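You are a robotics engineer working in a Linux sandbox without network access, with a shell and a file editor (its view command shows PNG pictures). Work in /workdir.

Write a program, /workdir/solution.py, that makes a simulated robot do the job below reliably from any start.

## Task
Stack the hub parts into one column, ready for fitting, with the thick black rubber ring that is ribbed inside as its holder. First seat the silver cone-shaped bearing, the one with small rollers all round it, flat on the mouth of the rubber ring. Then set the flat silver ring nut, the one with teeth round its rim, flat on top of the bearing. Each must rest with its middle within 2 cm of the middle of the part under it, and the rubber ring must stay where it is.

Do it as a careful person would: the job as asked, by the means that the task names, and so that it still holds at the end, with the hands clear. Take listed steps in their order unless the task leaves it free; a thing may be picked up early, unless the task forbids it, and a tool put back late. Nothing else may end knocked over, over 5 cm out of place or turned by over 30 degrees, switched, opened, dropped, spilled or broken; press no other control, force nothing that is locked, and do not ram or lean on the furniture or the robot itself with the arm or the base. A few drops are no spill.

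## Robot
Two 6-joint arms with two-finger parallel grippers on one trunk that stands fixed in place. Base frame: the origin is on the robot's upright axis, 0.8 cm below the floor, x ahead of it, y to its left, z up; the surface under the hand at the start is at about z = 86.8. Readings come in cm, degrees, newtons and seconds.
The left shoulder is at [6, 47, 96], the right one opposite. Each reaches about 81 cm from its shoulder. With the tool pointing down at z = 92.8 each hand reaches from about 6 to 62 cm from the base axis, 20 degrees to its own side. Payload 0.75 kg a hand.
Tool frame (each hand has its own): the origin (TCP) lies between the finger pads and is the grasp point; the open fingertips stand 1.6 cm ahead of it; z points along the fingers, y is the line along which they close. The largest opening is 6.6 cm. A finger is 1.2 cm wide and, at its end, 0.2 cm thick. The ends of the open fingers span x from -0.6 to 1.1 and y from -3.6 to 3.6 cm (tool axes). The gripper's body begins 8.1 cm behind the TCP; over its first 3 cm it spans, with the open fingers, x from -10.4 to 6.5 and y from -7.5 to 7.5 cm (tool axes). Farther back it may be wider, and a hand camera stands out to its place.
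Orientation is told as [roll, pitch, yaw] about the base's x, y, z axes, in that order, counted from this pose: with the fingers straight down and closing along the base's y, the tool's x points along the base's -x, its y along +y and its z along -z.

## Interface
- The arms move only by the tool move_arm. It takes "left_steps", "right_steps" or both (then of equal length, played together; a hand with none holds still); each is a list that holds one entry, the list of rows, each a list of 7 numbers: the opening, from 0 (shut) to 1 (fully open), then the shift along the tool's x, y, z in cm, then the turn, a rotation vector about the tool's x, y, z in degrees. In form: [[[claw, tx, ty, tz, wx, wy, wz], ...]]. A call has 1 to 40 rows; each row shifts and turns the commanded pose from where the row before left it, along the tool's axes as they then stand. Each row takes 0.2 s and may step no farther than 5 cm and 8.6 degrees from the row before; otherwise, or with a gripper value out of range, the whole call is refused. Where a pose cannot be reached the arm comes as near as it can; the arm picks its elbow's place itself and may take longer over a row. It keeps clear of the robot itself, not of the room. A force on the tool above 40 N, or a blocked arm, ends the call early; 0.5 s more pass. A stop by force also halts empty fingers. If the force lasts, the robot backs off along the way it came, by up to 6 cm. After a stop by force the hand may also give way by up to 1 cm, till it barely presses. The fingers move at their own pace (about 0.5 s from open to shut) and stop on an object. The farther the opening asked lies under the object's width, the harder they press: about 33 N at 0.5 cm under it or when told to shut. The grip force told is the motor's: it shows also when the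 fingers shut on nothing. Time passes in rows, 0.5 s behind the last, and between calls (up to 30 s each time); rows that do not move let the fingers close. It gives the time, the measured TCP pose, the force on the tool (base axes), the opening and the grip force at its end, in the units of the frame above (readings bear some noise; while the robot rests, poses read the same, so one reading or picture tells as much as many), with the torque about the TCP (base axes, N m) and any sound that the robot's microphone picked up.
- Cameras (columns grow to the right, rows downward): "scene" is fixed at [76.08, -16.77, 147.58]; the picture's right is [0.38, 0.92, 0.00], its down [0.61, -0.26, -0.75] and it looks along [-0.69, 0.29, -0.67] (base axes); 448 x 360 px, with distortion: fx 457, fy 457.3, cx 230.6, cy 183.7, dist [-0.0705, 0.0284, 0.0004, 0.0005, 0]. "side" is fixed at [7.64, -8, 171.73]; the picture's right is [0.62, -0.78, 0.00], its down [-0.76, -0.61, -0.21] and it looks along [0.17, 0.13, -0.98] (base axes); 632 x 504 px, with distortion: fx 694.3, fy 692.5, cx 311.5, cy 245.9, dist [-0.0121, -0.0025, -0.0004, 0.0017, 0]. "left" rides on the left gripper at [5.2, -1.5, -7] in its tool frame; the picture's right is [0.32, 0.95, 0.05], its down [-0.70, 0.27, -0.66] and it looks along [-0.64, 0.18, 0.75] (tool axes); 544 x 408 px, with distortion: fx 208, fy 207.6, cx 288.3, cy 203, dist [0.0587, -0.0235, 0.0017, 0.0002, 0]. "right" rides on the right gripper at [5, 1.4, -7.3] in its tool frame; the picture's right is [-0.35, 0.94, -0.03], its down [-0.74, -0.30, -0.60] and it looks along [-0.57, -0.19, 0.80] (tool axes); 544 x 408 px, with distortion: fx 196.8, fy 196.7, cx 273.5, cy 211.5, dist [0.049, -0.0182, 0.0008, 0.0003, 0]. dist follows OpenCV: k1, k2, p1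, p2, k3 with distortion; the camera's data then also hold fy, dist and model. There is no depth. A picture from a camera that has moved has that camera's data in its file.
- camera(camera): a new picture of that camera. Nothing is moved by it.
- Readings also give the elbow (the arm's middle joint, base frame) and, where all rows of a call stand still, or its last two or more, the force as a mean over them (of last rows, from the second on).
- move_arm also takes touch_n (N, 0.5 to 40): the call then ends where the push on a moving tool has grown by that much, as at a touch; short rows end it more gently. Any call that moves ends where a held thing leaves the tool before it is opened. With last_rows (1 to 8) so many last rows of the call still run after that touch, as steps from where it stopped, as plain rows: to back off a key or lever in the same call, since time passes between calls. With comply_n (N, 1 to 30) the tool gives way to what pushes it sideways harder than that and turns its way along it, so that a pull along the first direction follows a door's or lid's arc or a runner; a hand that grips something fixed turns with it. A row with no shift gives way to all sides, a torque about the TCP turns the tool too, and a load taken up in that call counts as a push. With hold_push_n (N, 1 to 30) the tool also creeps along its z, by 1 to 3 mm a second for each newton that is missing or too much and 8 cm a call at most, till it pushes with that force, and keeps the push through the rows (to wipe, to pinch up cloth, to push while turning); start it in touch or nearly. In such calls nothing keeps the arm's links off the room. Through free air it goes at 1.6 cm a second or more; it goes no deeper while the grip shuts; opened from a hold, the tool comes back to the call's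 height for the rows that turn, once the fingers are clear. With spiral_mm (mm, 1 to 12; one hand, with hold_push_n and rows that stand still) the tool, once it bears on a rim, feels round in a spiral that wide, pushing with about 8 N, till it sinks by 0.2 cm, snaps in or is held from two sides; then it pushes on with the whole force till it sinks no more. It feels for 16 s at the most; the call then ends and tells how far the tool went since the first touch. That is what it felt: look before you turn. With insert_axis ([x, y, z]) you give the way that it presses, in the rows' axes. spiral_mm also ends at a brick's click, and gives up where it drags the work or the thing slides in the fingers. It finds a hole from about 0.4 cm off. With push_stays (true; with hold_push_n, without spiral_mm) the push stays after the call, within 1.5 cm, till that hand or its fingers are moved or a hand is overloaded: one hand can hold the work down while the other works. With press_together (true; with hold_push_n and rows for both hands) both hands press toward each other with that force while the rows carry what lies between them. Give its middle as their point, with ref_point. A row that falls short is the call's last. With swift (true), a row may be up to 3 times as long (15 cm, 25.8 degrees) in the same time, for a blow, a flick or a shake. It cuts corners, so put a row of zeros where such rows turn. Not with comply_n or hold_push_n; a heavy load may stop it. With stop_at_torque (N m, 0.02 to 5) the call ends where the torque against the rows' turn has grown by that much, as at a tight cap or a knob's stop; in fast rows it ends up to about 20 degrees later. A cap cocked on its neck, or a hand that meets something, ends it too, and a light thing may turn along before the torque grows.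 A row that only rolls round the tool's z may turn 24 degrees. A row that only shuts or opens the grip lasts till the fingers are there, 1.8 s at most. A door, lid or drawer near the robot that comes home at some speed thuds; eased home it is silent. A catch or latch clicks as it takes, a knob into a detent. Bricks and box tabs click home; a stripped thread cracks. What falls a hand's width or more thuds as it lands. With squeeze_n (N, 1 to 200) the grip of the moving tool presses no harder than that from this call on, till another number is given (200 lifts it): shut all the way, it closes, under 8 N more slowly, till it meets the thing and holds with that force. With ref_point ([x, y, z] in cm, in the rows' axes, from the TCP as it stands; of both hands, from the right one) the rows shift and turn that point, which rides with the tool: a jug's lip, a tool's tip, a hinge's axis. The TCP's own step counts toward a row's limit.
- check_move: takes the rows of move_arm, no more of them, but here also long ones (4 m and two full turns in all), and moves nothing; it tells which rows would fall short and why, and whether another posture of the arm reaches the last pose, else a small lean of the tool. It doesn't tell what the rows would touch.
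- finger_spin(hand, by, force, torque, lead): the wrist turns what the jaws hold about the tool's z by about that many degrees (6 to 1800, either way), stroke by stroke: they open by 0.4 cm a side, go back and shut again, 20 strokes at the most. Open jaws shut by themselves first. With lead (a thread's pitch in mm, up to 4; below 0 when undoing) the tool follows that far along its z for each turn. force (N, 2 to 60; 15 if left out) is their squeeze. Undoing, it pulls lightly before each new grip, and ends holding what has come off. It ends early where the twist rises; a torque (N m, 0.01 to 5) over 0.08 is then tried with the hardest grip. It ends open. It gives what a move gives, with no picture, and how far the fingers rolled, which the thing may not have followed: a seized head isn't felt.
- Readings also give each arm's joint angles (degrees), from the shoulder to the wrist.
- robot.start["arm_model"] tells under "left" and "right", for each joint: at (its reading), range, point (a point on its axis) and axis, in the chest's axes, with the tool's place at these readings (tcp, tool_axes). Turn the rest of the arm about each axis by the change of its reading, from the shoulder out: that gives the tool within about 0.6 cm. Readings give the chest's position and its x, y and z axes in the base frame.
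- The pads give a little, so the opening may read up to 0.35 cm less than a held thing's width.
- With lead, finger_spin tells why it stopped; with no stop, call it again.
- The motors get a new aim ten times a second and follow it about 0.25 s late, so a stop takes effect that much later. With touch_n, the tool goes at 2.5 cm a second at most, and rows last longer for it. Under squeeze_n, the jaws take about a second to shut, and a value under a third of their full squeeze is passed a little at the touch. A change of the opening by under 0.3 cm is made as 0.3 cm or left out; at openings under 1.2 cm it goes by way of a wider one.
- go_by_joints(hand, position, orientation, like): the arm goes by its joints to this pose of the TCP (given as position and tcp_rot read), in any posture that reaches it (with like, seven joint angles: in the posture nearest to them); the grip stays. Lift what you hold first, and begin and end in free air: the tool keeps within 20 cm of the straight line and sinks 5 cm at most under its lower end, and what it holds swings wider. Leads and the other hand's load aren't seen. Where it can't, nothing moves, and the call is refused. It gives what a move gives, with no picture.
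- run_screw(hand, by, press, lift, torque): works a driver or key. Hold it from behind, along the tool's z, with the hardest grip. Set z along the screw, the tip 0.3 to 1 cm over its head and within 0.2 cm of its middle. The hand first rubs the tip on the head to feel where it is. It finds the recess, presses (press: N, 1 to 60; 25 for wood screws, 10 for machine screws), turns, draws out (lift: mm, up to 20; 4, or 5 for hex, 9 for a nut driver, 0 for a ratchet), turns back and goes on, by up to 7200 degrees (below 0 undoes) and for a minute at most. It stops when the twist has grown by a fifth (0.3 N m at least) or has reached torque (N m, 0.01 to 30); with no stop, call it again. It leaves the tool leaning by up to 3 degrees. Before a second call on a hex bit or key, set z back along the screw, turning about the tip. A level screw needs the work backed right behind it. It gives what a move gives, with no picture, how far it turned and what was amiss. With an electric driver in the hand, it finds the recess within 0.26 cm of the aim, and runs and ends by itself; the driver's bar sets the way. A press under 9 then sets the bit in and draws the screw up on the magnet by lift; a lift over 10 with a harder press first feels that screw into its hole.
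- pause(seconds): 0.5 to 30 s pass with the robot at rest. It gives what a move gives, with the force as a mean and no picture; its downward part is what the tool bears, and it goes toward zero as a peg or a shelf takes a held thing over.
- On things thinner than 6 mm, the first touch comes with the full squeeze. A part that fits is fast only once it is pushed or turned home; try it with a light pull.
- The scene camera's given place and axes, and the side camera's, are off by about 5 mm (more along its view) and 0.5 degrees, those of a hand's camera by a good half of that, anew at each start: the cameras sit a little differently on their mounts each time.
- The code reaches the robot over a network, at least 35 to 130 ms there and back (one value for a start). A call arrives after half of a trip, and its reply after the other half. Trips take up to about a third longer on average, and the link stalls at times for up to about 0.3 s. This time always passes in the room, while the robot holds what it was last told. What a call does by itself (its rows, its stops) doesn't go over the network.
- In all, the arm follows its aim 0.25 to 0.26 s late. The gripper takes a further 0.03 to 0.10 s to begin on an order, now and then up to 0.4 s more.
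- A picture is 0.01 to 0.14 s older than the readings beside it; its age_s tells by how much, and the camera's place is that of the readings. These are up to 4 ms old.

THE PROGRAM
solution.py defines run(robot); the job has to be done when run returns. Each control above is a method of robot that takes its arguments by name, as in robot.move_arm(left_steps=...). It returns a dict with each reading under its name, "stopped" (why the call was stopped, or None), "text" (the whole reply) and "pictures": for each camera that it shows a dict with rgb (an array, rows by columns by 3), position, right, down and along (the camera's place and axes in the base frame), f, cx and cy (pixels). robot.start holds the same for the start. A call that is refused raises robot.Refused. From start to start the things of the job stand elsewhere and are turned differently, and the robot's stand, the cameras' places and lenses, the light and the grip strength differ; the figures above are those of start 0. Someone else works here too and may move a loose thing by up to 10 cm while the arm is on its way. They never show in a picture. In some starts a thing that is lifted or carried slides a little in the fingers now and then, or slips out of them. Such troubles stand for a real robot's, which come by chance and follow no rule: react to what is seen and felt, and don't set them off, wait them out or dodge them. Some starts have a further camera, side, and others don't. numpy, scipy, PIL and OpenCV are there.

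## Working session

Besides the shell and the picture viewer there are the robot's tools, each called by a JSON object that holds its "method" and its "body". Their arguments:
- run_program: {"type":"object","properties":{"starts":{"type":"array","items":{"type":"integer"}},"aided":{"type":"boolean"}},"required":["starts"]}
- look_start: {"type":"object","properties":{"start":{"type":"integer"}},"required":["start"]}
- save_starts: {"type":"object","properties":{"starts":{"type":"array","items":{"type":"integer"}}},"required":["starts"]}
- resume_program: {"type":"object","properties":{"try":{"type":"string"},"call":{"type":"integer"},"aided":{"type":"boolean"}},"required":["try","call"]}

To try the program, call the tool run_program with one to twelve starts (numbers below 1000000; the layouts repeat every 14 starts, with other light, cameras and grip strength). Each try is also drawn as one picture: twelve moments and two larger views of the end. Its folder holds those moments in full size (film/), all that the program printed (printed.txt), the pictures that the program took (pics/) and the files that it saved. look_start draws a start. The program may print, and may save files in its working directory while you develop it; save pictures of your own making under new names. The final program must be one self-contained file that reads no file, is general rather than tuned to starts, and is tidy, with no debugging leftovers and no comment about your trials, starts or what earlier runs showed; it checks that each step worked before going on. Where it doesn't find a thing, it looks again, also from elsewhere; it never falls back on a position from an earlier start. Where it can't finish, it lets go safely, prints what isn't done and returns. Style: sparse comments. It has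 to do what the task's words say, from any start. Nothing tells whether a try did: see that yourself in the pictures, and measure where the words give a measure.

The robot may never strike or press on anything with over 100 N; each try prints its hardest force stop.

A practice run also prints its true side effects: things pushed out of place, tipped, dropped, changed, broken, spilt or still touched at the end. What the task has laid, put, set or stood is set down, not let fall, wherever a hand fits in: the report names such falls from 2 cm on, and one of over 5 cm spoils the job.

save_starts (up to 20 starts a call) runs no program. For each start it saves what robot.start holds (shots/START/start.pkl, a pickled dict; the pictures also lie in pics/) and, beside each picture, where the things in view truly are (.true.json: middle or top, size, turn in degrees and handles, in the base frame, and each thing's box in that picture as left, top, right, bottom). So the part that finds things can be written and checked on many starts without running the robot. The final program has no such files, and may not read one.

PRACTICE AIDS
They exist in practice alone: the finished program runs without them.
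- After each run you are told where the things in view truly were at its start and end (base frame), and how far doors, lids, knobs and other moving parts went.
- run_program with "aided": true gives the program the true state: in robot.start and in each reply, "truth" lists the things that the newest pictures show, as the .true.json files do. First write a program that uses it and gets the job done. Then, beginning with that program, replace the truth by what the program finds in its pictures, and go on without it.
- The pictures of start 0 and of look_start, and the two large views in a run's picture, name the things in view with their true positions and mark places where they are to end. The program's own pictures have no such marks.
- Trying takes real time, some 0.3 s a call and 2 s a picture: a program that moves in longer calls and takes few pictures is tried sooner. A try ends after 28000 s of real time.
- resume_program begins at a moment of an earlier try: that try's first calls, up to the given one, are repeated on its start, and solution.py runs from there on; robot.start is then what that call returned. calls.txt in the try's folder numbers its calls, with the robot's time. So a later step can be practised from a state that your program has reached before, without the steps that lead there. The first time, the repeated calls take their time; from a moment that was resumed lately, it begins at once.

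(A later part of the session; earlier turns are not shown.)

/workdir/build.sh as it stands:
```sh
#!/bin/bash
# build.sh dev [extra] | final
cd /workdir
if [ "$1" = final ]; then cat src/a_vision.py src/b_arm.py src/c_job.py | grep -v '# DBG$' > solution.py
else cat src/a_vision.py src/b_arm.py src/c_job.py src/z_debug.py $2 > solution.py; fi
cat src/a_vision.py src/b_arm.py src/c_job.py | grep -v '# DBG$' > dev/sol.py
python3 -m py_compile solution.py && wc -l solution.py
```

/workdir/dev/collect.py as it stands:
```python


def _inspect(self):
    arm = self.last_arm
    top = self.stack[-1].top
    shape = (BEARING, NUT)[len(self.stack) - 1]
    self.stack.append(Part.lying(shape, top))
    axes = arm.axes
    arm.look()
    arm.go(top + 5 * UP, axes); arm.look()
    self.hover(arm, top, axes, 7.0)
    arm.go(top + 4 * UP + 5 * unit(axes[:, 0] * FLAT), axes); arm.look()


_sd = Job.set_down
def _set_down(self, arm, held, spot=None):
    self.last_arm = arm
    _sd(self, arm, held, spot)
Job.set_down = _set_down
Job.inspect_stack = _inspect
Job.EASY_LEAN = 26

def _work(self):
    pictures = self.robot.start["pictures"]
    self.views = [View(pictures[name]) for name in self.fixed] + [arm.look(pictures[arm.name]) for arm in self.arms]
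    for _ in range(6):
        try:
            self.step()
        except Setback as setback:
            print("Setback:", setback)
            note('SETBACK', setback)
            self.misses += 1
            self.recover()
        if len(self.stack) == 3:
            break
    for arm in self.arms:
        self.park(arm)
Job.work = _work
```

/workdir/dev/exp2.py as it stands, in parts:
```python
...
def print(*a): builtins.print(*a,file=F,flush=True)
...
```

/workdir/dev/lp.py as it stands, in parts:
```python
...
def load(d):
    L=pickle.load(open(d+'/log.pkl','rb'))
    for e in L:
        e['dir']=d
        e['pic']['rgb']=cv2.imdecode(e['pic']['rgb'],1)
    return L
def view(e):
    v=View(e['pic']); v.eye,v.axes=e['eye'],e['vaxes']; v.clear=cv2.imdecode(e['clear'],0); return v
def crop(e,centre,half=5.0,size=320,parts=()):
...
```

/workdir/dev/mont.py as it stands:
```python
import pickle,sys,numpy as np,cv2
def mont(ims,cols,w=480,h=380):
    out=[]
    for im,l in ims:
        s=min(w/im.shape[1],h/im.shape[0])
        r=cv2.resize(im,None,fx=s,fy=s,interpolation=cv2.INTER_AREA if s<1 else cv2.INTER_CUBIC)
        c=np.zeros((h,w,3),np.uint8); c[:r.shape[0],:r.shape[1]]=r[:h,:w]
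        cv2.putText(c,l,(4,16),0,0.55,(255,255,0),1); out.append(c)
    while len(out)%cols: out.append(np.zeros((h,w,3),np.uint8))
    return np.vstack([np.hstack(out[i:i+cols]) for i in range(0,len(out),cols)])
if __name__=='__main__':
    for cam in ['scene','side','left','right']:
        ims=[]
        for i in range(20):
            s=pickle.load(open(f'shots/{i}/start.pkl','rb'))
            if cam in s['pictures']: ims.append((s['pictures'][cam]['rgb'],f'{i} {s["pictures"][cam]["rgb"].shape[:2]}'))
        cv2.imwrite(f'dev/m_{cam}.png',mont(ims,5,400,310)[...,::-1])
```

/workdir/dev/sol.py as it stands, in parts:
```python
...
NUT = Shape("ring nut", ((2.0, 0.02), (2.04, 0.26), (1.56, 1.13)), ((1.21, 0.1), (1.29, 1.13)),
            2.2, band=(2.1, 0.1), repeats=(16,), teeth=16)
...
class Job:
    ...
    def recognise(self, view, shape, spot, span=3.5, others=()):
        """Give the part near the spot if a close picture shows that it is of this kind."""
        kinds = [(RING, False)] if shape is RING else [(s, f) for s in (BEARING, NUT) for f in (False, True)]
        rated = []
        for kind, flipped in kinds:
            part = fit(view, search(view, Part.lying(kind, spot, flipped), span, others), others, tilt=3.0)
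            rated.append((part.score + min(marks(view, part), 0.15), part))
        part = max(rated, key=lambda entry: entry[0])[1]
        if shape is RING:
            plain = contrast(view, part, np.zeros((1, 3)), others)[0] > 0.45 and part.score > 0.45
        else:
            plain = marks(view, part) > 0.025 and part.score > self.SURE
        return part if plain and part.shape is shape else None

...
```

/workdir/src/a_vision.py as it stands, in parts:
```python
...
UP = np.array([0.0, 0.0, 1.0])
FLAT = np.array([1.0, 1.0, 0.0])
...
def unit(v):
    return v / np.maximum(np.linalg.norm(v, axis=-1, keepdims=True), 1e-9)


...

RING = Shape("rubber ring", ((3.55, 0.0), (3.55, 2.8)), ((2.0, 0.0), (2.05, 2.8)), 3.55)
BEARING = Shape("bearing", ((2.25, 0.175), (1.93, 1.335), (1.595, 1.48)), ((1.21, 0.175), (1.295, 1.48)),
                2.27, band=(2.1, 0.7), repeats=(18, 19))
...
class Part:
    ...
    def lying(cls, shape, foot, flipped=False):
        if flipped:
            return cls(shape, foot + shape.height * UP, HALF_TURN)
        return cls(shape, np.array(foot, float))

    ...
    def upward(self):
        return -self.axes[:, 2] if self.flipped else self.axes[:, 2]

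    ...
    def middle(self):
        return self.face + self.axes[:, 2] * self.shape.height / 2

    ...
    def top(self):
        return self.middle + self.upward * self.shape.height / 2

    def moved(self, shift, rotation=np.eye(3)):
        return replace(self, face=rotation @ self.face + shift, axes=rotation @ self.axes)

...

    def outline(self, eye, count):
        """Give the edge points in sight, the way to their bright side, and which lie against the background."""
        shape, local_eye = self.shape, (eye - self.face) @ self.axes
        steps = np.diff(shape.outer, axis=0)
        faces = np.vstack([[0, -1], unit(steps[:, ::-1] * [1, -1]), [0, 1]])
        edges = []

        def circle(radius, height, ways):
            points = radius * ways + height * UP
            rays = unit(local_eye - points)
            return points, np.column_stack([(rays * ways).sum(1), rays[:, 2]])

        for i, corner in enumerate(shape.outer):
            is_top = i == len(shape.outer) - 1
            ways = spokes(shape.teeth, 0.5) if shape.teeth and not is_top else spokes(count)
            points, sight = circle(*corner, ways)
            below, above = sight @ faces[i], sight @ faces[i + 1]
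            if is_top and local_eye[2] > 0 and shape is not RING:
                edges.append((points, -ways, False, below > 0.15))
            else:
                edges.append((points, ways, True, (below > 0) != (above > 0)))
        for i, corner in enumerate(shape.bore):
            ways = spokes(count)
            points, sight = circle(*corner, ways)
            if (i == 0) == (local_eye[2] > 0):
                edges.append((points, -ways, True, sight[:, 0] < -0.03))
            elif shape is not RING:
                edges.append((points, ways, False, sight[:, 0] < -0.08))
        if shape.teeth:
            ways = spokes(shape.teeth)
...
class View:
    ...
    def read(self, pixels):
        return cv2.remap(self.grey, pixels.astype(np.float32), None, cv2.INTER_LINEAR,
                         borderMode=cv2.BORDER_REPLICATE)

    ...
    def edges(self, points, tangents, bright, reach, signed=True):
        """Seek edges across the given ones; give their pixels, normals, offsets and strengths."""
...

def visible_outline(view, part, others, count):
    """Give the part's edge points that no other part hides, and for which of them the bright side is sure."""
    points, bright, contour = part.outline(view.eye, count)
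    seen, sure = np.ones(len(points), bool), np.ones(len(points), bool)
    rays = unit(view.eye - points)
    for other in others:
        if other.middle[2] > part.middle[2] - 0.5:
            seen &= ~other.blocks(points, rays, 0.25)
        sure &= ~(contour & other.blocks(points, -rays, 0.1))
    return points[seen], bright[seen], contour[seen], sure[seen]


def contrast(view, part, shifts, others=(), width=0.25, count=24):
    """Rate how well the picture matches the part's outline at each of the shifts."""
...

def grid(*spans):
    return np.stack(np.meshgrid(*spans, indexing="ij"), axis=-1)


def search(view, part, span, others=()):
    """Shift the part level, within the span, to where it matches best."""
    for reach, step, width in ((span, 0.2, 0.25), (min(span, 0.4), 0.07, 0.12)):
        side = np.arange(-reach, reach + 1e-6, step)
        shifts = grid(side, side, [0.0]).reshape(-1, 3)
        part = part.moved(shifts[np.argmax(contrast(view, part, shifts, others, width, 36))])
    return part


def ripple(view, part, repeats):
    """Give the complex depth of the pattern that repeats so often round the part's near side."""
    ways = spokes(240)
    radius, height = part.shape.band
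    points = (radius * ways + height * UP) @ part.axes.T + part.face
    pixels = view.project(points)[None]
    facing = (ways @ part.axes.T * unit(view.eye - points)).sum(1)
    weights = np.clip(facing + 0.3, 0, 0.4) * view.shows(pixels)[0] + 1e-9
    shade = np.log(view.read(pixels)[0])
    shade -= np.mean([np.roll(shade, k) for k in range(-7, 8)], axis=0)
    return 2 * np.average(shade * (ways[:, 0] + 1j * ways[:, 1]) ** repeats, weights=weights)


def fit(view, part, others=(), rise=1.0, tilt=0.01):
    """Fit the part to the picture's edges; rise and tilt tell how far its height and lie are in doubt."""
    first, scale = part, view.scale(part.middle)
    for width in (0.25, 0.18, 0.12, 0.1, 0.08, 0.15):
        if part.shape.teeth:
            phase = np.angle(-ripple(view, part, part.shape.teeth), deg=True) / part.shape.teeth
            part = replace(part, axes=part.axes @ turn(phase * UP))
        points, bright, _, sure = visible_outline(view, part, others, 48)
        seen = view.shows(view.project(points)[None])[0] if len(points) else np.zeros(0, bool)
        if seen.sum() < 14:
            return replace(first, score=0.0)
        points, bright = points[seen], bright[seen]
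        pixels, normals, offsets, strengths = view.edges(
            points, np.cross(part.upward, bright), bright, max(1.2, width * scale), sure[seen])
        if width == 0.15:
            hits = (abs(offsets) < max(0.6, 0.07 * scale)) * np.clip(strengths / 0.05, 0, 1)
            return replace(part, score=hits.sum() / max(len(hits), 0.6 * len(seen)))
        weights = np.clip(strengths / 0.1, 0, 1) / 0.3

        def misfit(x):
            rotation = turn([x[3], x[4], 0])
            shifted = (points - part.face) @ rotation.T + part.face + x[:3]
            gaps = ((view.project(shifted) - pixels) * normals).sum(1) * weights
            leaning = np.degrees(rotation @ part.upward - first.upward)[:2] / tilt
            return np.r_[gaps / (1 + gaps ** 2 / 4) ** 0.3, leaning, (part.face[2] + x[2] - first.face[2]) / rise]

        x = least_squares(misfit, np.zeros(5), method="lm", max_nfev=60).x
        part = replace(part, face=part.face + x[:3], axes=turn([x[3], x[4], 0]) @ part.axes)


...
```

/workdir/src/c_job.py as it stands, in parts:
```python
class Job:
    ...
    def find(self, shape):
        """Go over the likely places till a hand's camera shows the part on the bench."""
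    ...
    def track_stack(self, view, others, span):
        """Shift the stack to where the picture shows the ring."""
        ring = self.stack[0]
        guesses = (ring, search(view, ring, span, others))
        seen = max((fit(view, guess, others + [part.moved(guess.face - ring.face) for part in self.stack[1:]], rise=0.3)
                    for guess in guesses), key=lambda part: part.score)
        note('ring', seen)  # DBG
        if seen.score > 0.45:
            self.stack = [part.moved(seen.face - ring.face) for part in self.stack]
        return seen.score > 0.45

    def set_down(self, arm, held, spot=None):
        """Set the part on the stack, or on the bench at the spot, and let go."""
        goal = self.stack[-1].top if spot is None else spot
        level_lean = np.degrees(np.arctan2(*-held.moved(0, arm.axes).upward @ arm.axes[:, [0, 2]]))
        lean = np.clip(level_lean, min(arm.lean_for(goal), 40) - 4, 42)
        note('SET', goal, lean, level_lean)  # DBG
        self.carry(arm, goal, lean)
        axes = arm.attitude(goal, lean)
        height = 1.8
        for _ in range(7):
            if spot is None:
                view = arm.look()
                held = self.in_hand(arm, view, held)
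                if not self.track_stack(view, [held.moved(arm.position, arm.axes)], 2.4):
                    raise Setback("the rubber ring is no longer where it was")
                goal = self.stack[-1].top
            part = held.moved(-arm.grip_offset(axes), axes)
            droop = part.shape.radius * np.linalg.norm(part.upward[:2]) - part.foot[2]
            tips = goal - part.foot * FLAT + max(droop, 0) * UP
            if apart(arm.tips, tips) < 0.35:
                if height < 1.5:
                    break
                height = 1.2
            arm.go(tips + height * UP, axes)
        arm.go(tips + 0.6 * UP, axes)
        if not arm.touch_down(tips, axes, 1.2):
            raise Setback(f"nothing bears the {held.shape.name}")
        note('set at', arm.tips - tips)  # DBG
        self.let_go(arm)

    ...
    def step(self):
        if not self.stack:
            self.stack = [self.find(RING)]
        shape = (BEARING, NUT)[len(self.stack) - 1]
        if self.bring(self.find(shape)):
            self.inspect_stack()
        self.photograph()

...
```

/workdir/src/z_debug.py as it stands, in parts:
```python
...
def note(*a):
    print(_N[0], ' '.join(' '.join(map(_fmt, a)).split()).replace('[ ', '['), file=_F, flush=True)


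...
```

```bash
cd /workdir && python3 - <<'E'
p='src/a_vision.py'; s=open(p).read()
s=s.replace('''    def outline(self, eye, count):''','''    def outline(self, eye, count, with_bore):''')
s=s.replace("for i, corner in enumerate(shape.bore):","for i, corner in enumerate(shape.bore if with_bore else ()):")
s=s.replace('''def visible_outline(view, part, others, count):''','''def visible_outline(view, part, others, count, with_bore=True):''')
s=s.replace("part.outline(view.eye, count)","part.outline(view.eye, count, with_bore)")
s=s.replace("visible_outline(view, part, others, 48)","visible_outline(view, part, others, 48, with_bore=part.shape is not RING)")
old=s[s.index("def search("):s.index("def ripple(")]
new='''def search(view, part, span, others=(), rise=0.0):
    """Shift the part to where it matches best: level within the span, and up or down its line of sight."""
    sight = (view.eye - part.middle) / (view.eye[2] - part.middle[2])
    for reach, lift, step, width in ((span, rise, 0.2, 0.25), (min(span, 0.35), min(rise, 0.3), 0.07, 0.12)):
        shifts = grid(spread(reach, step), spread(reach, step), spread(lift, 2 * step)).reshape(-1, 3)
        shifts = shifts * FLAT + shifts[:, 2:] * sight
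        part = part.moved(shifts[np.argmax(contrast(view, part, shifts, others, width, 36))])
    return part


'''
s=s.replace(old,new)
s=s.replace('''def grid(*spans):''','''def spread(reach, step):
    return step * np.arange(-round(reach / step), round(reach / step) + 1)


def grid(*spans):''')
open(p,'w').write(s)
E
./build.sh dev dev/collect.py
cat > dev/tring.py <<'E'
import sys; sys.path.insert(0,'dev')
from lp import *
import glob
np.set_printoptions(precision=2,suppress=True)
E=[e for d in glob.glob('runs/008_start[2356]') for e in load(d) if e['tags'][0]=='_inspect' and len(e['stack'])==2 or e['tags'][0]=='set_down' and len(e['stack'])==1]
print(len(E), E[0]['truth']['bearing'].keys(), E[0]['truth']['rubber ring'])
D=[]
for e in E:
    v=view(e); T=e['truth']
    ring=Part.lying(RING,np.array(T['rubber ring']['centre'])-1.4*UP); b=Part.lying(BEARING,np.array(T['bearing']['centre'])-0.74*UP)
    r=fit(v,search(v,ring,1.6,[b],0.8),[b]); d=r.face-ring.face
    bb=fit(v,search(v,b.moved(d),0.5,[r],0.3),[r],tilt=3.)
    if bb.score>0.8: D.append((v,ring,r,bb,bb.middle-b.middle))
print(len(D))
for R0,R1,H in [(3.55,3.55,2.8),(3.5,3.5,2.8),(3.45,3.5,2.8),(3.5,3.45,2.8),(3.45,3.45,2.8),(3.55,3.5,2.8),(3.5,3.5,2.7)]:
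    object.__setattr__(RING,'outer',((R0,0.),(R1,H)))
    out=[]
    for v,ring,r,bb,db in D:
        f=fit(v,r,[bb]); g=fit(v,r,[bb],tilt=5.)
        way=unit((v.eye-r.middle)*FLAT); dd=f.face-ring.face-db
        out.append([dd@way,np.cross(way,dd)[2],dd[2],f.score,np.degrees(g.upward@way)])
    print(R0,R1,H,np.mean(out,0),np.std(out,0))
E
python3 dev/tring.py
```

```text
1004 solution.py
27 dict_keys(['name', 'centre', 'size', 'yaw', 'tilt', 'foot_top_z']) {'name': 'ribbed rubber ring', 'centre': [38.0, 13.8, 88.1], 'size': [7.1, 7.1, 2.8], 'yaw': 153.0, 'tilt': 0, 'foot_top_z': [86.7, 89.5]}
18
3.55 3.55 2.8 [-0.16 -0.   -0.11  0.83 -0.55] [0.13 0.05 0.26 0.2  6.81]
3.5 3.5 2.8 [-0.1  -0.02 -0.03  0.83 -0.37] [0.17 0.05 0.17 0.19 6.31]
3.45 3.5 2.8 [-0.06 -0.02 -0.05  0.85 -1.53] [0.16 0.04 0.12 0.2  6.21]
3.5 3.45 2.8 [-0.07 -0.02  0.14  0.78  0.53] [0.17 0.05 0.2  0.21 6.26]
3.45 3.45 2.8 [-0.04 -0.03  0.07  0.84 -0.38] [0.21 0.09 0.3  0.17 6.3 ]
3.55 3.5 2.8 [-0.15 -0.02 -0.04  0.78  0.44] [0.2  0.07 0.29 0.21 6.48]
3.5 3.5 2.7 [-0.09 -0.01  0.07  0.83 -0.41] [0.17 0.05 0.15 0.2  5.86]
```

```bash
cd /workdir && cat > dev/tring2.py <<'E'
import sys; sys.path.insert(0,'dev')
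from lp import *
import glob
np.set_printoptions(precision=2,suppress=True)
object.__setattr__(RING,'outer',((3.48,0.),(3.5,2.8)))
E=[e for d in sorted(glob.glob('runs/008_start[123456]')) for e in load(d) if e['tags'][0] in('_inspect','set_down') and 'rubber ring' in e['truth']]
R=[]
for e in E:
    v=view(e); T=e['truth']
    ring=Part.lying(RING,np.array(T['rubber ring']['centre'])-1.4*UP)
    oth=[Part.lying(s,np.array(T[s.name]['centre'])-s.height/2*UP) for s in (BEARING,NUT) if s.name in T]
    r=search(v,ring,2.4,[],0.8); d=r.face-ring.face; oth=[o.moved(d) for o in oth]
    r=fit(v,r,oth)
    R.append((r.score,e,r,oth))
R.sort(key=lambda x:x[0])
print(np.round([r[0] for r in R],2))
cv2.imwrite('dev/p.png',mont([(crop(e,r.top,5.5,320,[r]+oth),f"{e['dir'][-2:]} {e['n']} {sc:.2f}") for sc,e,r,oth in R[:10]],5,320,320))
E
python3 dev/tring2.py
```

```text
[0.39 0.42 0.52 0.52 0.58 0.59 0.72 0.75 0.77 0.78 0.9  0.9  0.92 0.95
 0.95 0.96 0.96 0.96 0.96 0.97 0.97 0.98 0.98 1.   1.   1.   1.   1.
 1.   1.   1.   1.   1.   1.   1.   1.   1.   1.   1.   1.   1.   1.
 1.   1.   1.   1.   1.   1.   1.   1.   1.   1.   1.   1.   1.   1.
 1.   1.  ]
```

View /workdir/dev/p.png

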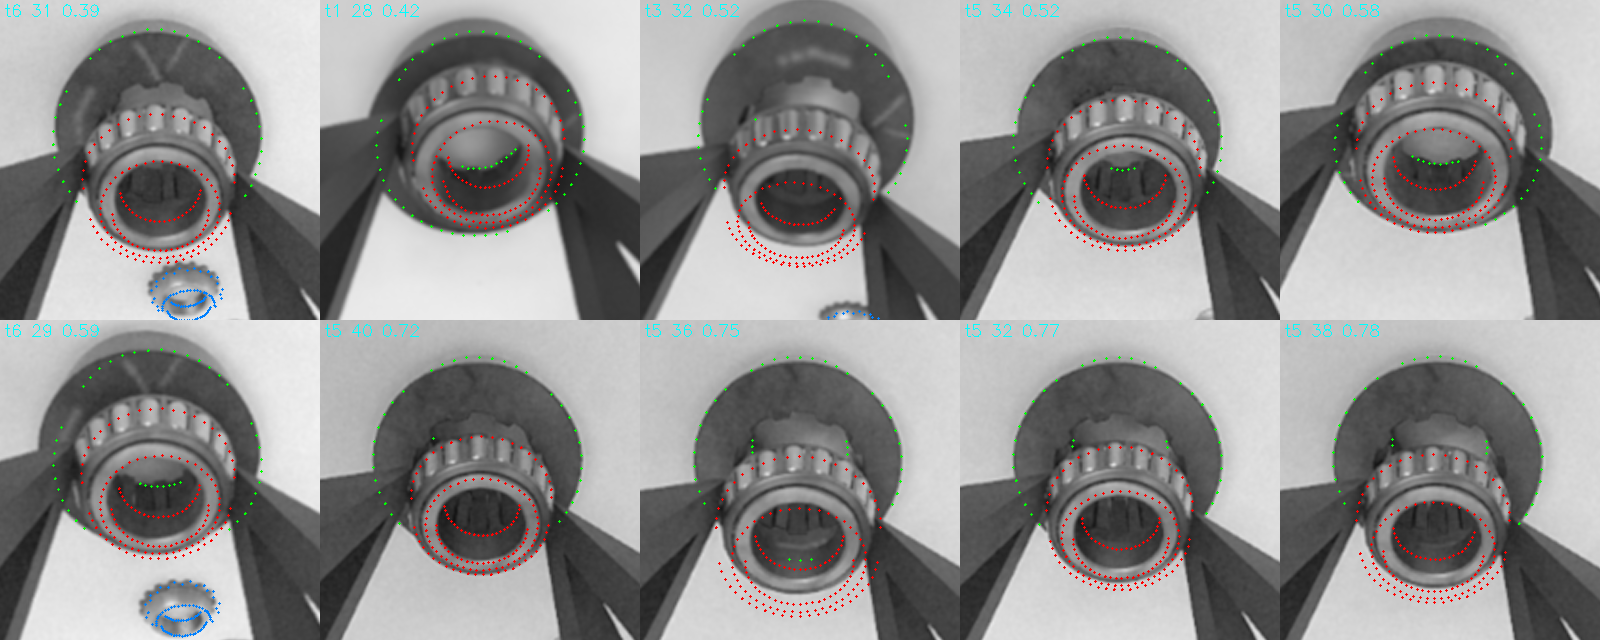

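```bash
cd /workdir && python3 - <<'E'
p='src/a_vision.py'; s=open(p).read()
s=s.replace('''            if is_top and local_eye[2] > 0 and shape is not RING:
''','''            if shape is RING:
                # At a grazing angle the rubber's wall mirrors the bench, and the dark patch ends at its top.
                edges.append((points, ways, True, (sight[:, 0] < 0.3) == is_top))
            elif is_top and local_eye[2] > 0:
''')
s=s.replace("((3.55, 0.0), (3.55, 2.8))","((3.5, 0.0), (3.5, 2.8))")
open(p,'w').write(s)
E
./build.sh dev dev/collect.py; python3 dev/tring.py | tail -8; python3 dev/tring2.py
```

```text
1007 solution.py
20
3.55 3.55 2.8 [-0.1  -0.02 -0.23  0.99 -0.08] [0.05 0.04 0.07 0.01 0.74]
3.5 3.5 2.8 [-0.02 -0.02 -0.09  0.99 -0.  ] [0.04 0.04 0.07 0.01 0.68]
3.45 3.5 2.8 [-0.02 -0.02 -0.09  0.99 -0.04] [0.04 0.04 0.07 0.01 0.61]
3.5 3.45 2.8 [ 0.05 -0.02  0.06  0.98  0.02] [0.04 0.04 0.08 0.03 0.77]
3.45 3.45 2.8 [ 0.06 -0.02  0.06  0.99 -0.  ] [0.04 0.04 0.08 0.02 0.72]
3.55 3.5 2.8 [-0.02 -0.02 -0.09  0.99  0.02] [0.04 0.04 0.07 0.02 0.74]
3.5 3.5 2.7 [-0.02 -0.02  0.02  0.99 -0.08] [0.04 0.04 0.08 0.02 0.68]
[0.82 0.84 0.86 0.88 0.92 0.92 0.93 0.93 0.93 0.94 0.94 0.94 0.95 0.96
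 0.96 0.96 0.96 0.96 0.97 0.97 0.97 0.97 0.98 0.98 0.98 0.98 0.98 0.98
 0.98 1.   1.   1.   1.   1.   1.   1.   1.   1.   1.   1.   1.   1.
 1.   1.   1.   1.   1.   1.   1.   1.   1.   1.   1.   1.   1.   1.
 1.   1.  ]
```

```bash
cd /workdir && sed -i 's/((3.5, 0.0), (3.5, 2.8))/((3.48, 0.0), (3.48, 2.8))/' src/a_vision.py && python3 - <<'E'
p='src/c_job.py'; s=open(p).read()
s=s.replace('''        guesses = (ring, search(view, ring, span, others))
        seen = max((fit(view, guess, others + [part.moved(guess.face - ring.face) for part in self.stack[1:]], rise=0.3)
                    for guess in guesses), key=lambda part: part.score)
''','''        guess = search(view, ring, span, others, rise=0.8)
        seen = fit(view, guess, others + [part.moved(guess.face - ring.face) for part in self.stack[1:]])
''')
s=s.replace("self.stack = [self.find(RING)]","self.stack = [Part.lying(RING, self.find(RING).foot)]")
s=s.replace('''                goal = self.stack[-1].top
            part =''','''                goal = self.stack[-1].top
                goal = goal + getattr(self, 'wrong', {}).get(held.shape, 0)  # DBG
            part =''')
open(p,'w').write(s)
E
cat > dev/wrong.py <<'E'

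_w = Job.work
def _work2(self):
    rng = np.random.default_rng(int(abs(self.robot.start['right_position'][0]) * 1000) + int(self.robot.start['pictures']['left']['f'] * 10))
    def off(lo, hi):
        a = rng.uniform(0, 6.28); return rng.uniform(lo, hi) * np.array([np.cos(a), np.sin(a), 0])
    self.wrong = {BEARING: off(0.0, 1.6), NUT: off(0.6, 2.4)}
    note('WRONG', *self.wrong.values())
    _w(self)
Job.work = _work2
_i2 = Job.inspect_stack
def _inspect2(self):
    _i2(self)
    self.stack[-1] = self.stack[-1].moved(self.wrong[self.stack[-1].shape])
Job.inspect_stack = _inspect2
E
sed -i 's/for _ in range(6):/for _ in range(4):/' dev/collect.py
cat dev/collect.py dev/wrong.py > dev/x.py; ./build.sh dev dev/x.py
```

```text
1022 solution.py
```

{"method": "run_program", "body": {"starts": [7,8,9,10,11,12,13,15], "aided": true}}

```text
start 7: the program ran to its end; ended at 150 s after 150 calls; force stops 0; side effects: none; picture: runs/009_start7/film.png
truly, at the start (base frame, cm): taper roller bearing middle [32.9, 8.0, 86.1], turned 55.0 degrees; ribbed rubber ring middle [42.0, 4.3, 86.8], turned 123.0 degrees; toothed ring nut middle [46.5, -26.4, 85.9], turned 103.0 degrees; push-fit air connector middle [62.6, -22.5, 86.7], turned 160.0 degrees; rusty mounting plate middle [63.4, -16.0, 86.0], turned -64.0 degrees; adjustable link rod middle [67.0, -3.7, 86.4], turned 124.0 degrees; long guard bracket middle [65.1, 0.2, 86.3], turned -151.0 degrees; rusty stud hook middle [66.7, 8.8, 86.5], turned -106.0 degrees
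truly, at the end (base frame, cm): taper roller bearing middle [42.6, 4.7, 88.9], turned 57.0 degrees; ribbed rubber ring middle [42.0, 4.3, 86.8], turned 123.0 degrees; toothed ring nut middle [42.4, 4.4, 90.2], turned 145.0 degrees; bolt gauge block middle [53.6, -50.7, 87.9], turned -97.0 degrees; parts scale tare button middle [62.0, 39.0, 87.3], slid to -0.0 (shut 0.0, open 0.2); push-fit air connector middle [62.6, -22.5, 86.7], turned 160.0 degrees; sorting tray middle [52.0, -64.1, 87.1], turned -95.0 degrees; sorting tray middle [64.6, -52.0, 87.1], turned -99.0 degrees; air tube middle [69.2, -30.7, 85.9]; rusty mounting plate middle [63.4, -16.0, 86.0], turned -64.0 degrees; eight millimetre washer middle [54.3, -68.4, 85.8], turned -107.0 degrees; parts scale middle [71.4, 43.0, 86.3], turned -100.0 degrees; scouring pad middle [49.1, 72.8, 85.9]
truly, parts that move: parts scale tare button slides from 0 (shut) to 2 (open) mm: -0 at the start, -0 to -0 on the way, -0 at the end
solution.py:444: RuntimeWarning: invalid value encountered in arcsin
  lean = -np.degrees(np.arcsin(axes[2, 0]))

start 8: the program ran to its end; ended at 151 s after 154 calls; force stops 0; side effects: none; picture: runs/009_start8/film.png
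truly, at the start (base frame, cm): taper roller bearing middle [28.4, 24.1, 86.8], turned 35.0 degrees; ribbed rubber ring middle [36.7, 13.1, 87.5], turned -61.0 degrees; toothed ring nut middle [44.3, -12.5, 86.6], turned 166.0 degrees; parts scale tare button middle [55.2, 43.2, 88.0], slid to -0.0 (shut 0.0, open 0.2); rusty stud hook middle [60.0, 19.6, 87.2], turned -126.0 degrees; parts scale middle [57.5, 53.2, 87.0], turned -46.0 degrees; stepped clamp middle [68.2, 27.5, 86.7], turned 22.0 degrees; long guard bracket middle [61.7, 11.5, 87.0], turned -138.0 degrees; rusty mounting plate middle [63.7, -4.7, 86.7], turned -51.0 degrees; push-fit air connector middle [64.4, -11.2, 87.4], turned 173.0 degrees; adjustable link rod middle [64.4, 8.2, 87.1], turned 137.0 degrees; channel bracket middle [72.9, 35.7, 87.9], turned 88.0 degrees; slide clip middle [71.9, 21.0, 86.6], turned -162.0 degrees; rod end middle [69.2, 13.2, 86.8], turned 137.0 degrees; tall panel bracket middle [77.3, 30.2, 87.9], turned -126.0 degrees
truly, at the end (base frame, cm): taper roller bearing middle [36.0, 12.6, 89.6], turned 32.0 degrees; ribbed rubber ring middle [36.7, 13.1, 87.5], turned -61.0 degrees; toothed ring nut middle [32.2, 2.0, 86.6], turned 164.0 degrees; parts scale tare button middle [55.2, 43.2, 88.0], slid to -0.0 (shut 0.0, open 0.2); bolt gauge block middle [62.0, -40.7, 88.6], turned -84.0 degrees; parts scale middle [57.5, 53.2, 87.0], turned -46.0 degrees; rusty stud hook middle [60.0, 19.6, 87.2], turned -126.0 degrees; sorting tray middle [63.4, -54.1, 87.8], turned -82.0 degrees; stepped clamp middle [68.2, 27.5, 86.7], turned 22.0 degrees; long guard bracket middle [61.7, 11.5, 87.0], turned -138.0 degrees; channel bracket middle [72.9, 35.7, 87.9],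 turned 88.0 degrees; sorting tray middle [73.0, -39.5, 87.8], turned -86.0 degrees
truly, parts that move: parts scale tare button slides from 0 (shut) to 2 (open) mm: -0 at the start, -0 to -0 on the way, -0 at the end
Setback: the part left the fingers
Setback: the part left the fingers

start 9: the program ran to its end; ended at 146 s after 155 calls; force stops 0; side effects: none; picture: runs/009_start9/film.png
truly, at the start (base frame, cm): taper roller bearing middle [46.6, 18.4, 86.1], turned 2.0 degrees; ribbed rubber ring middle [44.4, -2.1, 86.8], turned -152.0 degrees; toothed ring nut middle [48.1, -15.2, 86.0], turned 146.0 degrees; rusty mounting plate middle [63.2, -19.5, 86.0], turned -62.0 degrees; push-fit air connector middle [62.6, -26.0, 86.8], turned 162.0 degrees; rusty stud hook middle [62.1, 0.3, 86.5], turned -109.0 degrees; long guard bracket middle [63.4, -3.9, 86.3], turned -147.0 degrees; adjustable link rod middle [66.3, -7.0, 86.4], turned 126.0 degrees; parts scale tare button middle [59.0, 35.6, 87.3], slid to -0.0 (shut 0.0, open 0.2); stepped clamp middle [69.1, 10.8, 86.0], turned -7.0 degrees; grey mounting plate middle [73.8, -13.6, 86.2], turned 67.0 degrees
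truly, at the end (base frame, cm): taper roller bearing middle [44.4, -2.1, 88.9], turned -10.0 degrees; ribbed rubber ring middle [44.4, -2.1, 86.8], turned -152.0 degrees; toothed ring nut middle [47.7, -5.0, 87.6], turned -175.0 degrees; parts scale tare button middle [59.0, 35.6, 87.3], slid to -0.0 (shut 0.0, open 0.2); bolt gauge block middle [54.8, -54.6, 87.9], turned -95.0 degrees; push-fit air connector middle [62.6, -26.0, 86.8], turned 162.0 degrees; scouring pad middle [45.4, 68.6, 85.9]; rusty mounting plate middle [63.2, -19.5, 86.0], turned -62.0 degrees; parts scale middle [68.7, 38.8, 86.3], turned -104.0 degrees; air tube middle [69.6, -34.0, 86.0]; sorting tray middle [53.7, -68.0, 87.2], turned -93.0 degrees; sorting tray middle [65.8, -55.5, 87.2], turned -97.0 degrees
truly, parts that move: parts scale tare button slides from 0 (shut) to 2 (open) mm: -0 at the start, -0 to -0 on the way, -0 at the end
Setback: the part left the fingers

start 10: the program ran to its end; ended at 149 s after 143 calls; force stops 0; side effects: none; picture: runs/009_start10/film.png
truly, at the start (base frame, cm): taper roller bearing middle [49.8, 24.7, 86.0], turned 144.0 degrees; ribbed rubber ring middle [33.2, -6.3, 86.7], turned 89.0 degrees; toothed ring nut middle [42.2, -11.7, 85.8], turned 2.0 degrees; rusty stud hook middle [59.1, 13.2, 86.4], turned -116.0 degrees; parts scale tare button middle [55.8, 42.1, 87.2], slid to -0.0 (shut 0.0, open 0.2); push-fit air connector middle [62.6, -17.5, 86.6], turned 166.0 degrees; stepped clamp middle [66.0, 23.8, 85.9], turned 11.0 degrees; rusty mounting plate middle [62.7, -11.1, 85.9], turned -58.0 degrees; long guard bracket middle [62.6, 5.3, 86.2], turned -144.0 degrees; adjustable link rod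 middle [64.9, 1.6, 86.3], turned 130.0 degrees; slide clip middle [72.9, 16.2, 85.8], turned 178.0 degrees; rod end middle [70.1, 6.1, 86.0], turned 130.0 degrees; air tube middle [70.1, -25.0, 85.8]; bolt gauge block middle [56.4, -44.4, 87.8], turned -100.0 degrees; parts scale middle [64.2, 47.8, 86.2], turned -88.0 degrees; amber reflector middle [76.4, 9.9, 85.7], turned -146.0 degrees
truly, at the end (base frame, cm): taper roller bearing middle [32.4, -6.2, 88.8], turned 111.0 degrees; ribbed rubber ring middle [33.2, -6.3, 86.7], turned 89.0 degrees; toothed ring nut middle [33.0, -10.6, 87.4], turned 4.0 degrees; bolt gauge block middle [56.4, -44.4, 87.8], turned -100.0 degrees; parts scale tare button middle [55.8, 42.1, 87.2], slid to -0.0 (shut 0.0, open 0.2); sorting tray middle [56.9, -60.1, 87.0], turned -88.0 degrees; six by twenty hex bolt middle [65.9, -43.6, 86.1], turned 102.0 degrees; parts scale middle [64.2, 47.8, 86.2], turned -88.0 degrees; push-fit air connector middle [62.6, -17.5, 86.6], turned 166.0 degrees; rusty stud hook middle [59.1, 13.2, 86.4], turned -116.0 degrees; six by twenty hex bolt middle [68.5, -43.5, 86.1], turned -78.0 degrees; sorting tray middle [68.0, -46.7, 87.0], turned -92.0 degrees; stepped clamp middle [66.0, 23.8, 85.9], turned 11.0 degrees; six by twenty hex bolt middle [70.9, -43.6, 86.1], turned 92.0 degrees; eight millimetre washer middle [59.7, -64.1, 85.8], turned -100.0 degrees; air tube middle [70.1, -25.0, 85.8]
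truly, parts that move: parts scale tare button slides from 0 (shut) to 2 (open) mm: -0 at the start, -0 to -0 on the way, -0 at the end
Setback: the part left the fingers

start 11: the program ran to its end; ended at 156 s after 163 calls; force stops 0; side effects: none; picture: runs/009_start11/film.png
truly, at the start (base frame, cm): taper roller bearing middle [36.1, 20.2, 87.2], turned -159.0 degrees; ribbed rubber ring middle [40.0, 5.7, 87.8], turned -44.0 degrees; toothed ring nut middle [47.5, -16.7, 87.0], turned -164.0 degrees; rusty stud hook middle [61.1, 18.8, 87.5], turned -163.0 degrees; long guard bracket middle [61.9, 10.7, 87.3], turned -144.0 degrees; adjustable link rod middle [64.2, 7.1, 87.4], turned 131.0 degrees; bolt gauge block middle [51.9, -36.7, 88.9], turned -99.0 degrees; push-fit air connector middle [62.0, -12.1, 87.8], turned 166.0 degrees; rusty mounting plate middle [62.0, -5.6, 87.1], turned -57.0 degrees; stepped clamp middle [67.5, 29.4, 87.0], turned 38.0 degrees; parts scale tare button middle [55.0, 47.5, 88.3], slid to -0.0 (shut 0.0, open 0.2); rod end middle [69.5, 11.6, 87.2], turned 131.0 degrees
truly, at the end (base frame, cm): taper roller bearing middle [40.4, 6.3, 90.0], turned -169.0 degrees; ribbed rubber ring middle [40.0, 5.7, 87.8], turned -44.0 degrees; toothed ring nut middle [45.4, -1.7, 87.0], turned -155.0 degrees; bolt gauge block middle [51.9, -36.7, 88.9], turned -99.0 degrees; parts scale tare button middle [55.0, 47.5, 88.3], slid to -0.0 (shut 0.0, open 0.2); sorting tray middle [56.3, -54.7, 88.2], turned -88.0 degrees; rusty stud hook middle [61.1, 18.8, 87.5], turned -163.0 degrees; parts scale middle [63.4, 53.3, 87.3], turned -88.0 degrees; sorting tray middle [67.4, -41.2, 88.2], turned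 -92.0 degrees; six by twenty hex bolt middle [67.9, -38.0, 87.2], turned -78.0 degrees; stepped clamp middle [67.5, 29.4, 87.0], turned 38.0 degrees; six by twenty hex bolt middle [70.3, -38.1, 87.2], turned 93.0 degrees; push-fit air connector middle [62.0, -12.1, 87.8], turned 166.0 degrees; sorting tray middle [67.3, -54.7, 88.2], turned -90.0 degrees; long guard bracket middle [61.9, 10.7, 87.3], turned -144.0 degrees; axle bolt middle [58.8, -67.2, 89.4], turned -90.0 degrees
truly, parts that move: parts scale tare button slides from 0 (shut) to 2 (open) mm: -0 at the start, -0 to -0 on the way, -0 at the end

start 12: the program ran to its end; ended at 115 s after 114 calls; force stops 0; side effects: none; picture: runs/009_start12/film.png
truly, at the start (base frame, cm): taper roller bearing middle [36.6, 24.0, 86.9], turned -146.0 degrees; ribbed rubber ring middle [34.7, 8.1, 87.5], turned 124.0 degrees; toothed ring nut middle [46.4, -14.1, 86.7], turned 171.0 degrees; parts scale tare button middle [54.5, 51.2, 88.1], slid to -0.0 (shut 0.0, open 0.2); rusty stud hook middle [62.1, 20.1, 87.3], turned -111.0 degrees; stepped clamp middle [71.6, 31.9, 86.8], turned -4.0 degrees; long guard bracket middle [65.4, 12.9, 87.0], turned -140.0 degrees; parts scale middle [64.1, 54.7, 87.0], turned -103.0 degrees; slide clip middle [74.8, 22.5, 86.6], turned -142.0 degrees; adjustable link rod middle [68.0, 9.4, 87.1], turned 134.0 degrees; rod end middle [72.9, 14.3, 86.9], turned 134.0 degrees; amber reflector middle [78.9, 18.5, 86.5], turned -142.0 degrees; tall panel bracket middle [83.1, 31.9, 87.9], turned -143.0 degrees
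truly, at the end (base frame, cm): taper roller bearing middle [35.0, 9.0, 89.7], turned -163.0 degrees; ribbed rubber ring middle [34.7, 8.1, 87.5], turned 124.0 degrees; toothed ring nut middle [34.1, 9.3, 91.0], turned -164.0 degrees; parts scale tare button middle [54.5, 51.2, 88.1], slid to -0.0 (shut 0.0, open 0.2); bolt gauge block middle [61.6, -32.6, 88.6], turned -139.0 degrees; rusty stud hook middle [62.1, 20.1, 87.3], turned -111.0 degrees; sorting tray middle [64.3, -52.7, 87.9], turned -84.0 degrees; parts scale middle [64.1, 54.7, 87.0], turned -103.0 degrees; six by twenty hex bolt middle [72.1, -35.6, 86.9], turned 106.0 degrees; stepped clamp middle [71.6, 31.9, 86.8], turned -4.0 degrees
truly, parts that move: parts scale tare button slides from 0 (shut) to 2 (open) mm: -0 at the start, -0 to -0 on the way, -0 at the end

start 13: the program ran to its end; ended at 221 s after 198 calls; force stops 0; side effects: none; picture: runs/009_start13/film.png
truly, at the start (base frame, cm): taper roller bearing middle [45.0, 22.9, 86.9], turned 17.0 degrees; ribbed rubber ring middle [37.1, 12.5, 87.6], turned -64.0 degrees; toothed ring nut middle [34.2, -14.7, 86.8], turned 151.0 degrees; rusty stud hook middle [62.3, 16.1, 87.3], turned -118.0 degrees; stepped clamp middle [65.7, 25.3, 86.8], turned 21.0 degrees; long guard bracket middle [63.2, 10.2, 87.1], turned -137.0 degrees; push-fit air connector middle [66.2, -12.4, 87.5], turned 174.0 degrees; rusty mounting plate middle [65.4, -5.9, 86.8], turned -50.0 degrees; adjustable link rod middle [66.0, 6.9, 87.2], turned 138.0 degrees; channel bracket middle [69.4, 33.6, 88.0], turned 154.0 degrees; slide clip middle [72.0, 20.4, 86.7], turned -139.0 degrees; rod end middle [70.6, 12.0, 87.0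], turned 138.0 degrees; parts scale middle [59.9, 51.9, 87.1], turned -82.0 degrees; amber reflector middle [75.8, 13.4, 86.6], turned -109.0 degrees; tall panel bracket middle [78.8, 32.5, 88.0], turned -140.0 degrees; tall panel bracket middle [80.2, 22.0, 88.0], turned 90.0 degrees
truly, at the end (base frame, cm): taper roller bearing middle [37.3, 12.3, 89.7], turned 1.0 degrees; ribbed rubber ring middle [37.1, 12.5, 87.6], turned -64.0 degrees; toothed ring nut middle [34.0, 1.1, 86.8], turned 166.0 degrees; parts scale tare button middle [52.2, 45.3, 88.1], slid to -0.0 (shut 0.0, open 0.2); bolt gauge block middle [64.3, -42.0, 88.7], turned -83.0 degrees; parts scale middle [59.9, 51.9, 87.1], turned -82.0 degrees; stepped clamp middle [65.7, 25.3, 86.8], turned 21.0 degrees; rusty stud hook middle [62.3, 16.1, 87.3], turned -118.0 degrees; channel bracket middle [69.4, 33.6, 88.0], turned 154.0 degrees; sorting tray middle [66.0, -55.4, 87.9], turned -81.0 degrees
truly, parts that move: parts scale tare button slides from 0 (shut) to 2 (open) mm: -0 at the start, -0 to -0 on the way, -0 at the end
Setback: the part left the fingers
Setback: the ring nut is nowhere to be seen

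start 15: the program ran to its end; ended at 120 s after 116 calls; force stops 0; side effects: none; picture: runs/009_start15/film.png
truly, at the start (base frame, cm): taper roller bearing middle [50.0, 18.8, 87.2], turned -65.0 degrees; ribbed rubber ring middle [36.1, 4.2, 87.8], turned 60.0 degrees; toothed ring nut middle [53.8, -10.3, 87.0], turned 132.0 degrees; scouring pad middle [42.0, 78.0, 87.0]; grease brush middle [42.7, 93.0, 87.3], turned -7.0 degrees; grease tin middle [58.0, 78.8, 88.5], turned -91.0 degrees; spray bottle middle [64.3, 93.7, 99.9], turned -71.0 degrees; vice jaw middle [33.8, 114.2, 92.7], slid to 0.0 (shut 0.0, open 8.0); vice screw bar middle [24.1, 114.4, 91.0], turned to 0.0 degrees (shut 0.0, open 200.0); push-fit air connector middle [65.3, -15.2, 87.8], turned 166.0 degrees
truly, at the end (base frame, cm): 
truly, parts that move: vice jaw slides from 0 (shut) to 80 (open) mm: 0 at the start, 0 to 0 on the way, 0 at the end; vice screw bar turns from 0 (shut) to 200 (open) degrees: 0 at the start, 0 to 0 on the way, 0 at the end; parts scale tare button slides from 0 (shut) to 2 (open) mm: -0 at the start, -0 to -0 on the way, -0 at the end
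solution.py:444: RuntimeWarning: invalid value encountered in arcsin
  lean = -np.degrees(np.arcsin(axes[2, 0]))
```

```bash
cd /workdir && for k in 8 9 10 13; do echo == $k; grep -v -E ' rec |leads' runs/009_start$k/out.txt | grep -B6 'SETBACK the part left' | sed -E 's/<(rubber ring|ring nut|bearing) \[[^]]*\]/<\1/; s/ dq \[[^]]*\]//; s/; the commanded.*one//; s/ skew.*//' | grep -v SETBACK| cut -c1-150; done; grep -E 'PICK|SET |set at' runs/009_start15/out.txt | cut -c1-120;  grep -h WRONG runs/009*/out.txt
```

```text
== 8
70 go r [44.24 -12.6 86.25] err [0.09 -0.15 0.11] -++--- 5.3 6.59
71 go r [44.22 -12.63 86.16] err [0.06 -0.16 0.18] -++--- 10.3 6.59
73 follow <ring nut tilt [0.2 -0. ] sc 0.95 d [-0.22 -0.04 0.12] t0>
73 touched [0.03 0.17 -0. ] 0.05
74 gripped 4.19
75 !! 7.1 stopped in row 3 (right hand): the held thing left the tool []
--
99 go r [44.31 -12.72 86.17] err [-0.23 -0.08 0.02] -++--- 6.7 6.53
100 go r [44.33 -12.7 86.17] err [-0.2 -0.08 0.18] -++--- 9.7 6.53
102 follow <ring nut tilt [-0. -0.3] sc 0.93 d [-0.18 -0.03 0.08] t0>
102 touched [-0.21 0.07 0.03] 0.05
103 gripped 4.08
104 !! 8.0 stopped in row 3 (right hand): the held thing left the tool []
== 9
22 go l [46.61 19.15 85.35] err [-0.05 0.06 0.21] -+++-- 6.9 6.59
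23 go l [46.62 19.14 85.34] err [-0.04 0.06 0.36] -+++-- 10.9 6.59
25 follow <bearing tilt [0.1 -0.3] sc 0.94 d [0.07 0.65 -0.08] t0>
25 touched [-0.09 -0.05 0.04] 0.07
26 gripped 4.48
27 !! 3.1 stopped in row 3 (left hand): the held thing left the tool []
== 10
20 go l [49.58 25.55 85.26] err [-0.09 0.06 0.11] +++--- 9.3 6.59
21 go l [49.6 25.55 85.25] err [-0.07 0.07 0.26] +++--- 13.9 6.59
23 follow <bearing tilt [0.1 -0.2] sc 0.95 d [-0.13 0.77 0. ] t0>
23 touched [-0.12 -0.04 0.04] -0.01
24 gripped 4.4
25 !! 7.2 stopped in row 3 (left hand): the held thing left the tool []
== 13
114 in hand <ring nut tilt [0.1 -1.6] sc 0.84 d [-0.62 -1.06 -0.23] t1> tool [0.45 -0.05 1.63] [0.01 -0.32]
114 SET [36.61 11.72 90.3 ] -0.005999829371696192 -0.005999829371696192
115 go l [31.49 1.69 88.53] err [-0.07 0.02 -0.4 ] 0--0+- -9.9 4.16
116 go l [32.57 3.92 88.78] err [-0.03 -0.12 -0.15] --++-- 0.4 4.16
117 go l [32.63 3.87 92.16] err [0.07 0.02 0.06] ---++- -8.6 4.16
118 !! 10.9 stopped in row 6 (left hand): the held thing left the tool []
11 PICK left <bearing [49.91 19.78 86.85] tilt [-0. 0.] sc 0.97 d [-0.09 0.98 0.39] t0> 0 0
27 SET [36.4 5.78 89.38] -0.30081343385624265 -0.30081343385624265
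47 set at [0.12 -0.12 0.08]
66 PICK right <ring nut [53.39 -9.93 86.42] tilt [-0. 0.] sc 0.96 d [-0.41 0.37 -0.02] t0> 22 0
83 SET [35.82 6.01 90.94] 21.88992781841915 21.88992781841915
100 set at [-0.21 0.08 -0.13]
0 WRONG [-0.94 0.27 0. ] [0.64 -2.28 0. ]
0 WRONG [0.27 0.71 0. ] [0.88 -2.08 0. ]
0 WRONG [0.11 1.02 0. ] [-1.44 -0.44 0. ]
0 WRONG [-0.04 0.03 0. ] [-1.03 -0.19 0. ]
0 WRONG [-0.38 0.59 0. ] [-0.34 1.35 0. ]
0 WRONG [0.46 0.43 0. ] [-0.73 0.24 0. ]
0 WRONG [-0.68 -0.36 0. ] [-1.76 0.57 0. ]
0 WRONG [0. -0. 0.] [1.42 -1.3 0. ]
```

```bash
cd /workdir && for k in 7 8 9 10 11 12 13; do echo == $k; grep -E 'PICK|touched|gripped|SETB|SET ' -A0 runs/009_start$k/out.txt | grep -v '^--' | sed -E 's/<(rubber ring|ring nut|bearing) \[[^>]*>/\1/; s/(\.[0-9]{2})[0-9]+/\1/g' | tr '\n' ';' | sed 's/;[0-9]* PICK/\nPICK/g'; echo; done; grep -A4 '^74 gripped' runs/009_start8/out.txt | cut -c1-150; sed -n 74,78p runs/009_start8/calls.txt | cut -c1-200;  sed -n 25,30p runs/009_start9/calls.txt | cut -c1-200
```

```text
== 7
5 PICK left bearing 9 0;21 touched [-0.07 -0.06 0.01] -0.08 skew [0.23 0.36 -0. ];22 gripped 4.48;24 SET [41.9 4.4 88.26] 9.02 9.02
PICK right ring nut 8 0;72 touched [-0.02 0.13 0. ] -0.02 skew [0.25 0.33 0. ];73 gripped 4.16;75 SET [34. -4. 85.5] 7.31 7.31
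PICK left ring nut 13 0;114 touched [-0.03 -0.09 0.01] -0.11 skew [0.09 -0.29 0. ];115 gripped 4.16;117 SET [42.28 4.97 89.61] 11.22 11.22;
== 8
5 PICK left bearing 0 0;20 touched [-0.07 0.11 0. ] -0.1 skew [-0.72 -0.71 -0.01];21 gripped 4.43;23 SET [36.37 13.39 88.76] -0.31 -0.31
PICK right ring nut 8 0;73 touched [0.03 0.17 -0. ] 0.05 skew [-0.04 1.14 -0.01];74 gripped 4.19;75 SETBACK the part left the fingers
PICK right ring nut 8 0;102 touched [-0.21 0.07 0.03] 0.05 skew [0.27 1.07 0. ];103 gripped 4.08;104 SETBACK the part left the fingers
PICK right ring nut 8 30;133 touched [0.11 -0.06 -0.02] 0.04 skew [-0.15 1.18 -0.01];134 gripped 4.16;136 SET [32. 2. 86.16] 7.78 7.78;
== 9
6 PICK left bearing 23 0;25 touched [-0.09 -0.05 0.04] 0.07 skew [4.59 -0.43 -0.03];26 gripped 4.48;27 SETBACK the part left the fingers
PICK left bearing 23 0;56 touched [-0.11 0.06 0.05] 0.09 skew [4.54 -0.51 -0.02];57 gripped 4.43;59 SET [44.05 -2.36 88.02] 22.39 22.39
PICK right ring nut 19 0;113 touched [0.2 -0.07 -0.07] -0.0 skew [-1.05 1.18 -0. ];114 gripped 4.13;116 SET [44.49 -1.44 89.64] 19.12 19.12;
== 10
6 PICK left bearing 18 0;23 touched [-0.12 -0.04 0.04] -0.01 skew [3.66 -0.52 -0.02];24 gripped 4.4;25 SETBACK the part left the fingers
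PICK left bearing 18 0;53 touched [-0. 0.11 0. ] -0.03 skew [3.61 -0.66 -0.02];54 gripped 4.44;56 SET [32.47 -6.24 88.36] 17.71 17.71
PICK right ring nut 0 0;108 touched [0.05 0. 0. ] -0.08 skew [-1.71 -0.32 -0. ];109 gripped 4.22;111 SET [32.55 -4.94 89.78] -0.12 -0.12;
== 11
5 PICK left bearing 3 0;21 touched [-0.15 -0.05 0.01] -0.13 skew [0.02 -0.66 -0.01];22 gripped 4.53;24 SET [39.8 5.93 89.18] 2.09 2.09
PICK right ring nut 8 0;79 touched [-0.06 0. 0.01] -0.12 skew [1.04 -1.22 0. ];80 gripped 4.16;82 SET [30. 0. 86.65] 7.09 7.09
PICK left ring nut 4 0;124 touched [0.05 -0.13 -0. ] -0.18 skew [-0.14 -1.06 -0.01];125 gripped 4.19;127 SET [40.16 6.71 90.64] 2.95 2.95;
== 12
5 PICK left bearing 0 0;21 touched [0.03 -0.03 0. ] -0.06 skew [-1.37 0.77 0.01];22 gripped 4.47;24 SET [34.64 8.3 88.89] -0.30 -0.30
PICK right ring nut 26 0;77 touched [-0.01 0.13 0. ] 0.02 skew [0.84 1.72 -0. ];78 gripped 4.13;80 SET [34.68 9.16 90.25] 25.52 25.52;
== 13
5 PICK left bearing 0 0;20 touched [0.04 0.12 0. ] -0.06 skew [-3.84 3.62 0. ];21 gripped 4.49;23 SET [36.34 11.76 88.66] -0.17 -0.17
PICK right ring nut 8 0;73 touched [0.02 -0.12 -0. ] -0.11 skew [0.27 -0.91 0. ];74 gripped 4.16;76 SET [32. 2. 86.42] 7.80 7.80
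PICK left ring nut 0 0;111 touched [-0.04 -0.14 0. ] -0.05 skew [-4.13 3.39 -0.02];112 gripped 4.16;114 SET [36.61 11.72 90.3 ] -0.00 -0.00;118 SETBACK the part left the fingers;193 SETBACK the ring nut is nowhere to be seen;
74 gripped 4.19
75 !! 7.1 stopped in row 3 (right hand): the held thing left the tool; the commanded pose is now the measured one []
75 SETBACK the part left the fingers
76 go r [44.54 -12.37 90.58] err [0.09 0.01 0.12] dq [-0.01 0.14 -0.05 -0. 0.31 -0.01] 0--0+0 -8.1 0.05
78 go r [44.66 -12.29 93.24] err [0.11 -0.01 -0.08] dq [0.01 -0.27 0.29 -0. -0.02 0.01] 0--0+0 -8.6 1.65
74 69.0 s move_arm
75 71.0 s move_arm
76 72.4 s move_arm
77 73.8 s move_arm
78 75.1 s move_arm
25 28.0 s camera
26 30.1 s move_arm
27 32.3 s move_arm
28 33.7 s move_arm
29 35.0 s move_arm
30 36.4 s move_arm
```

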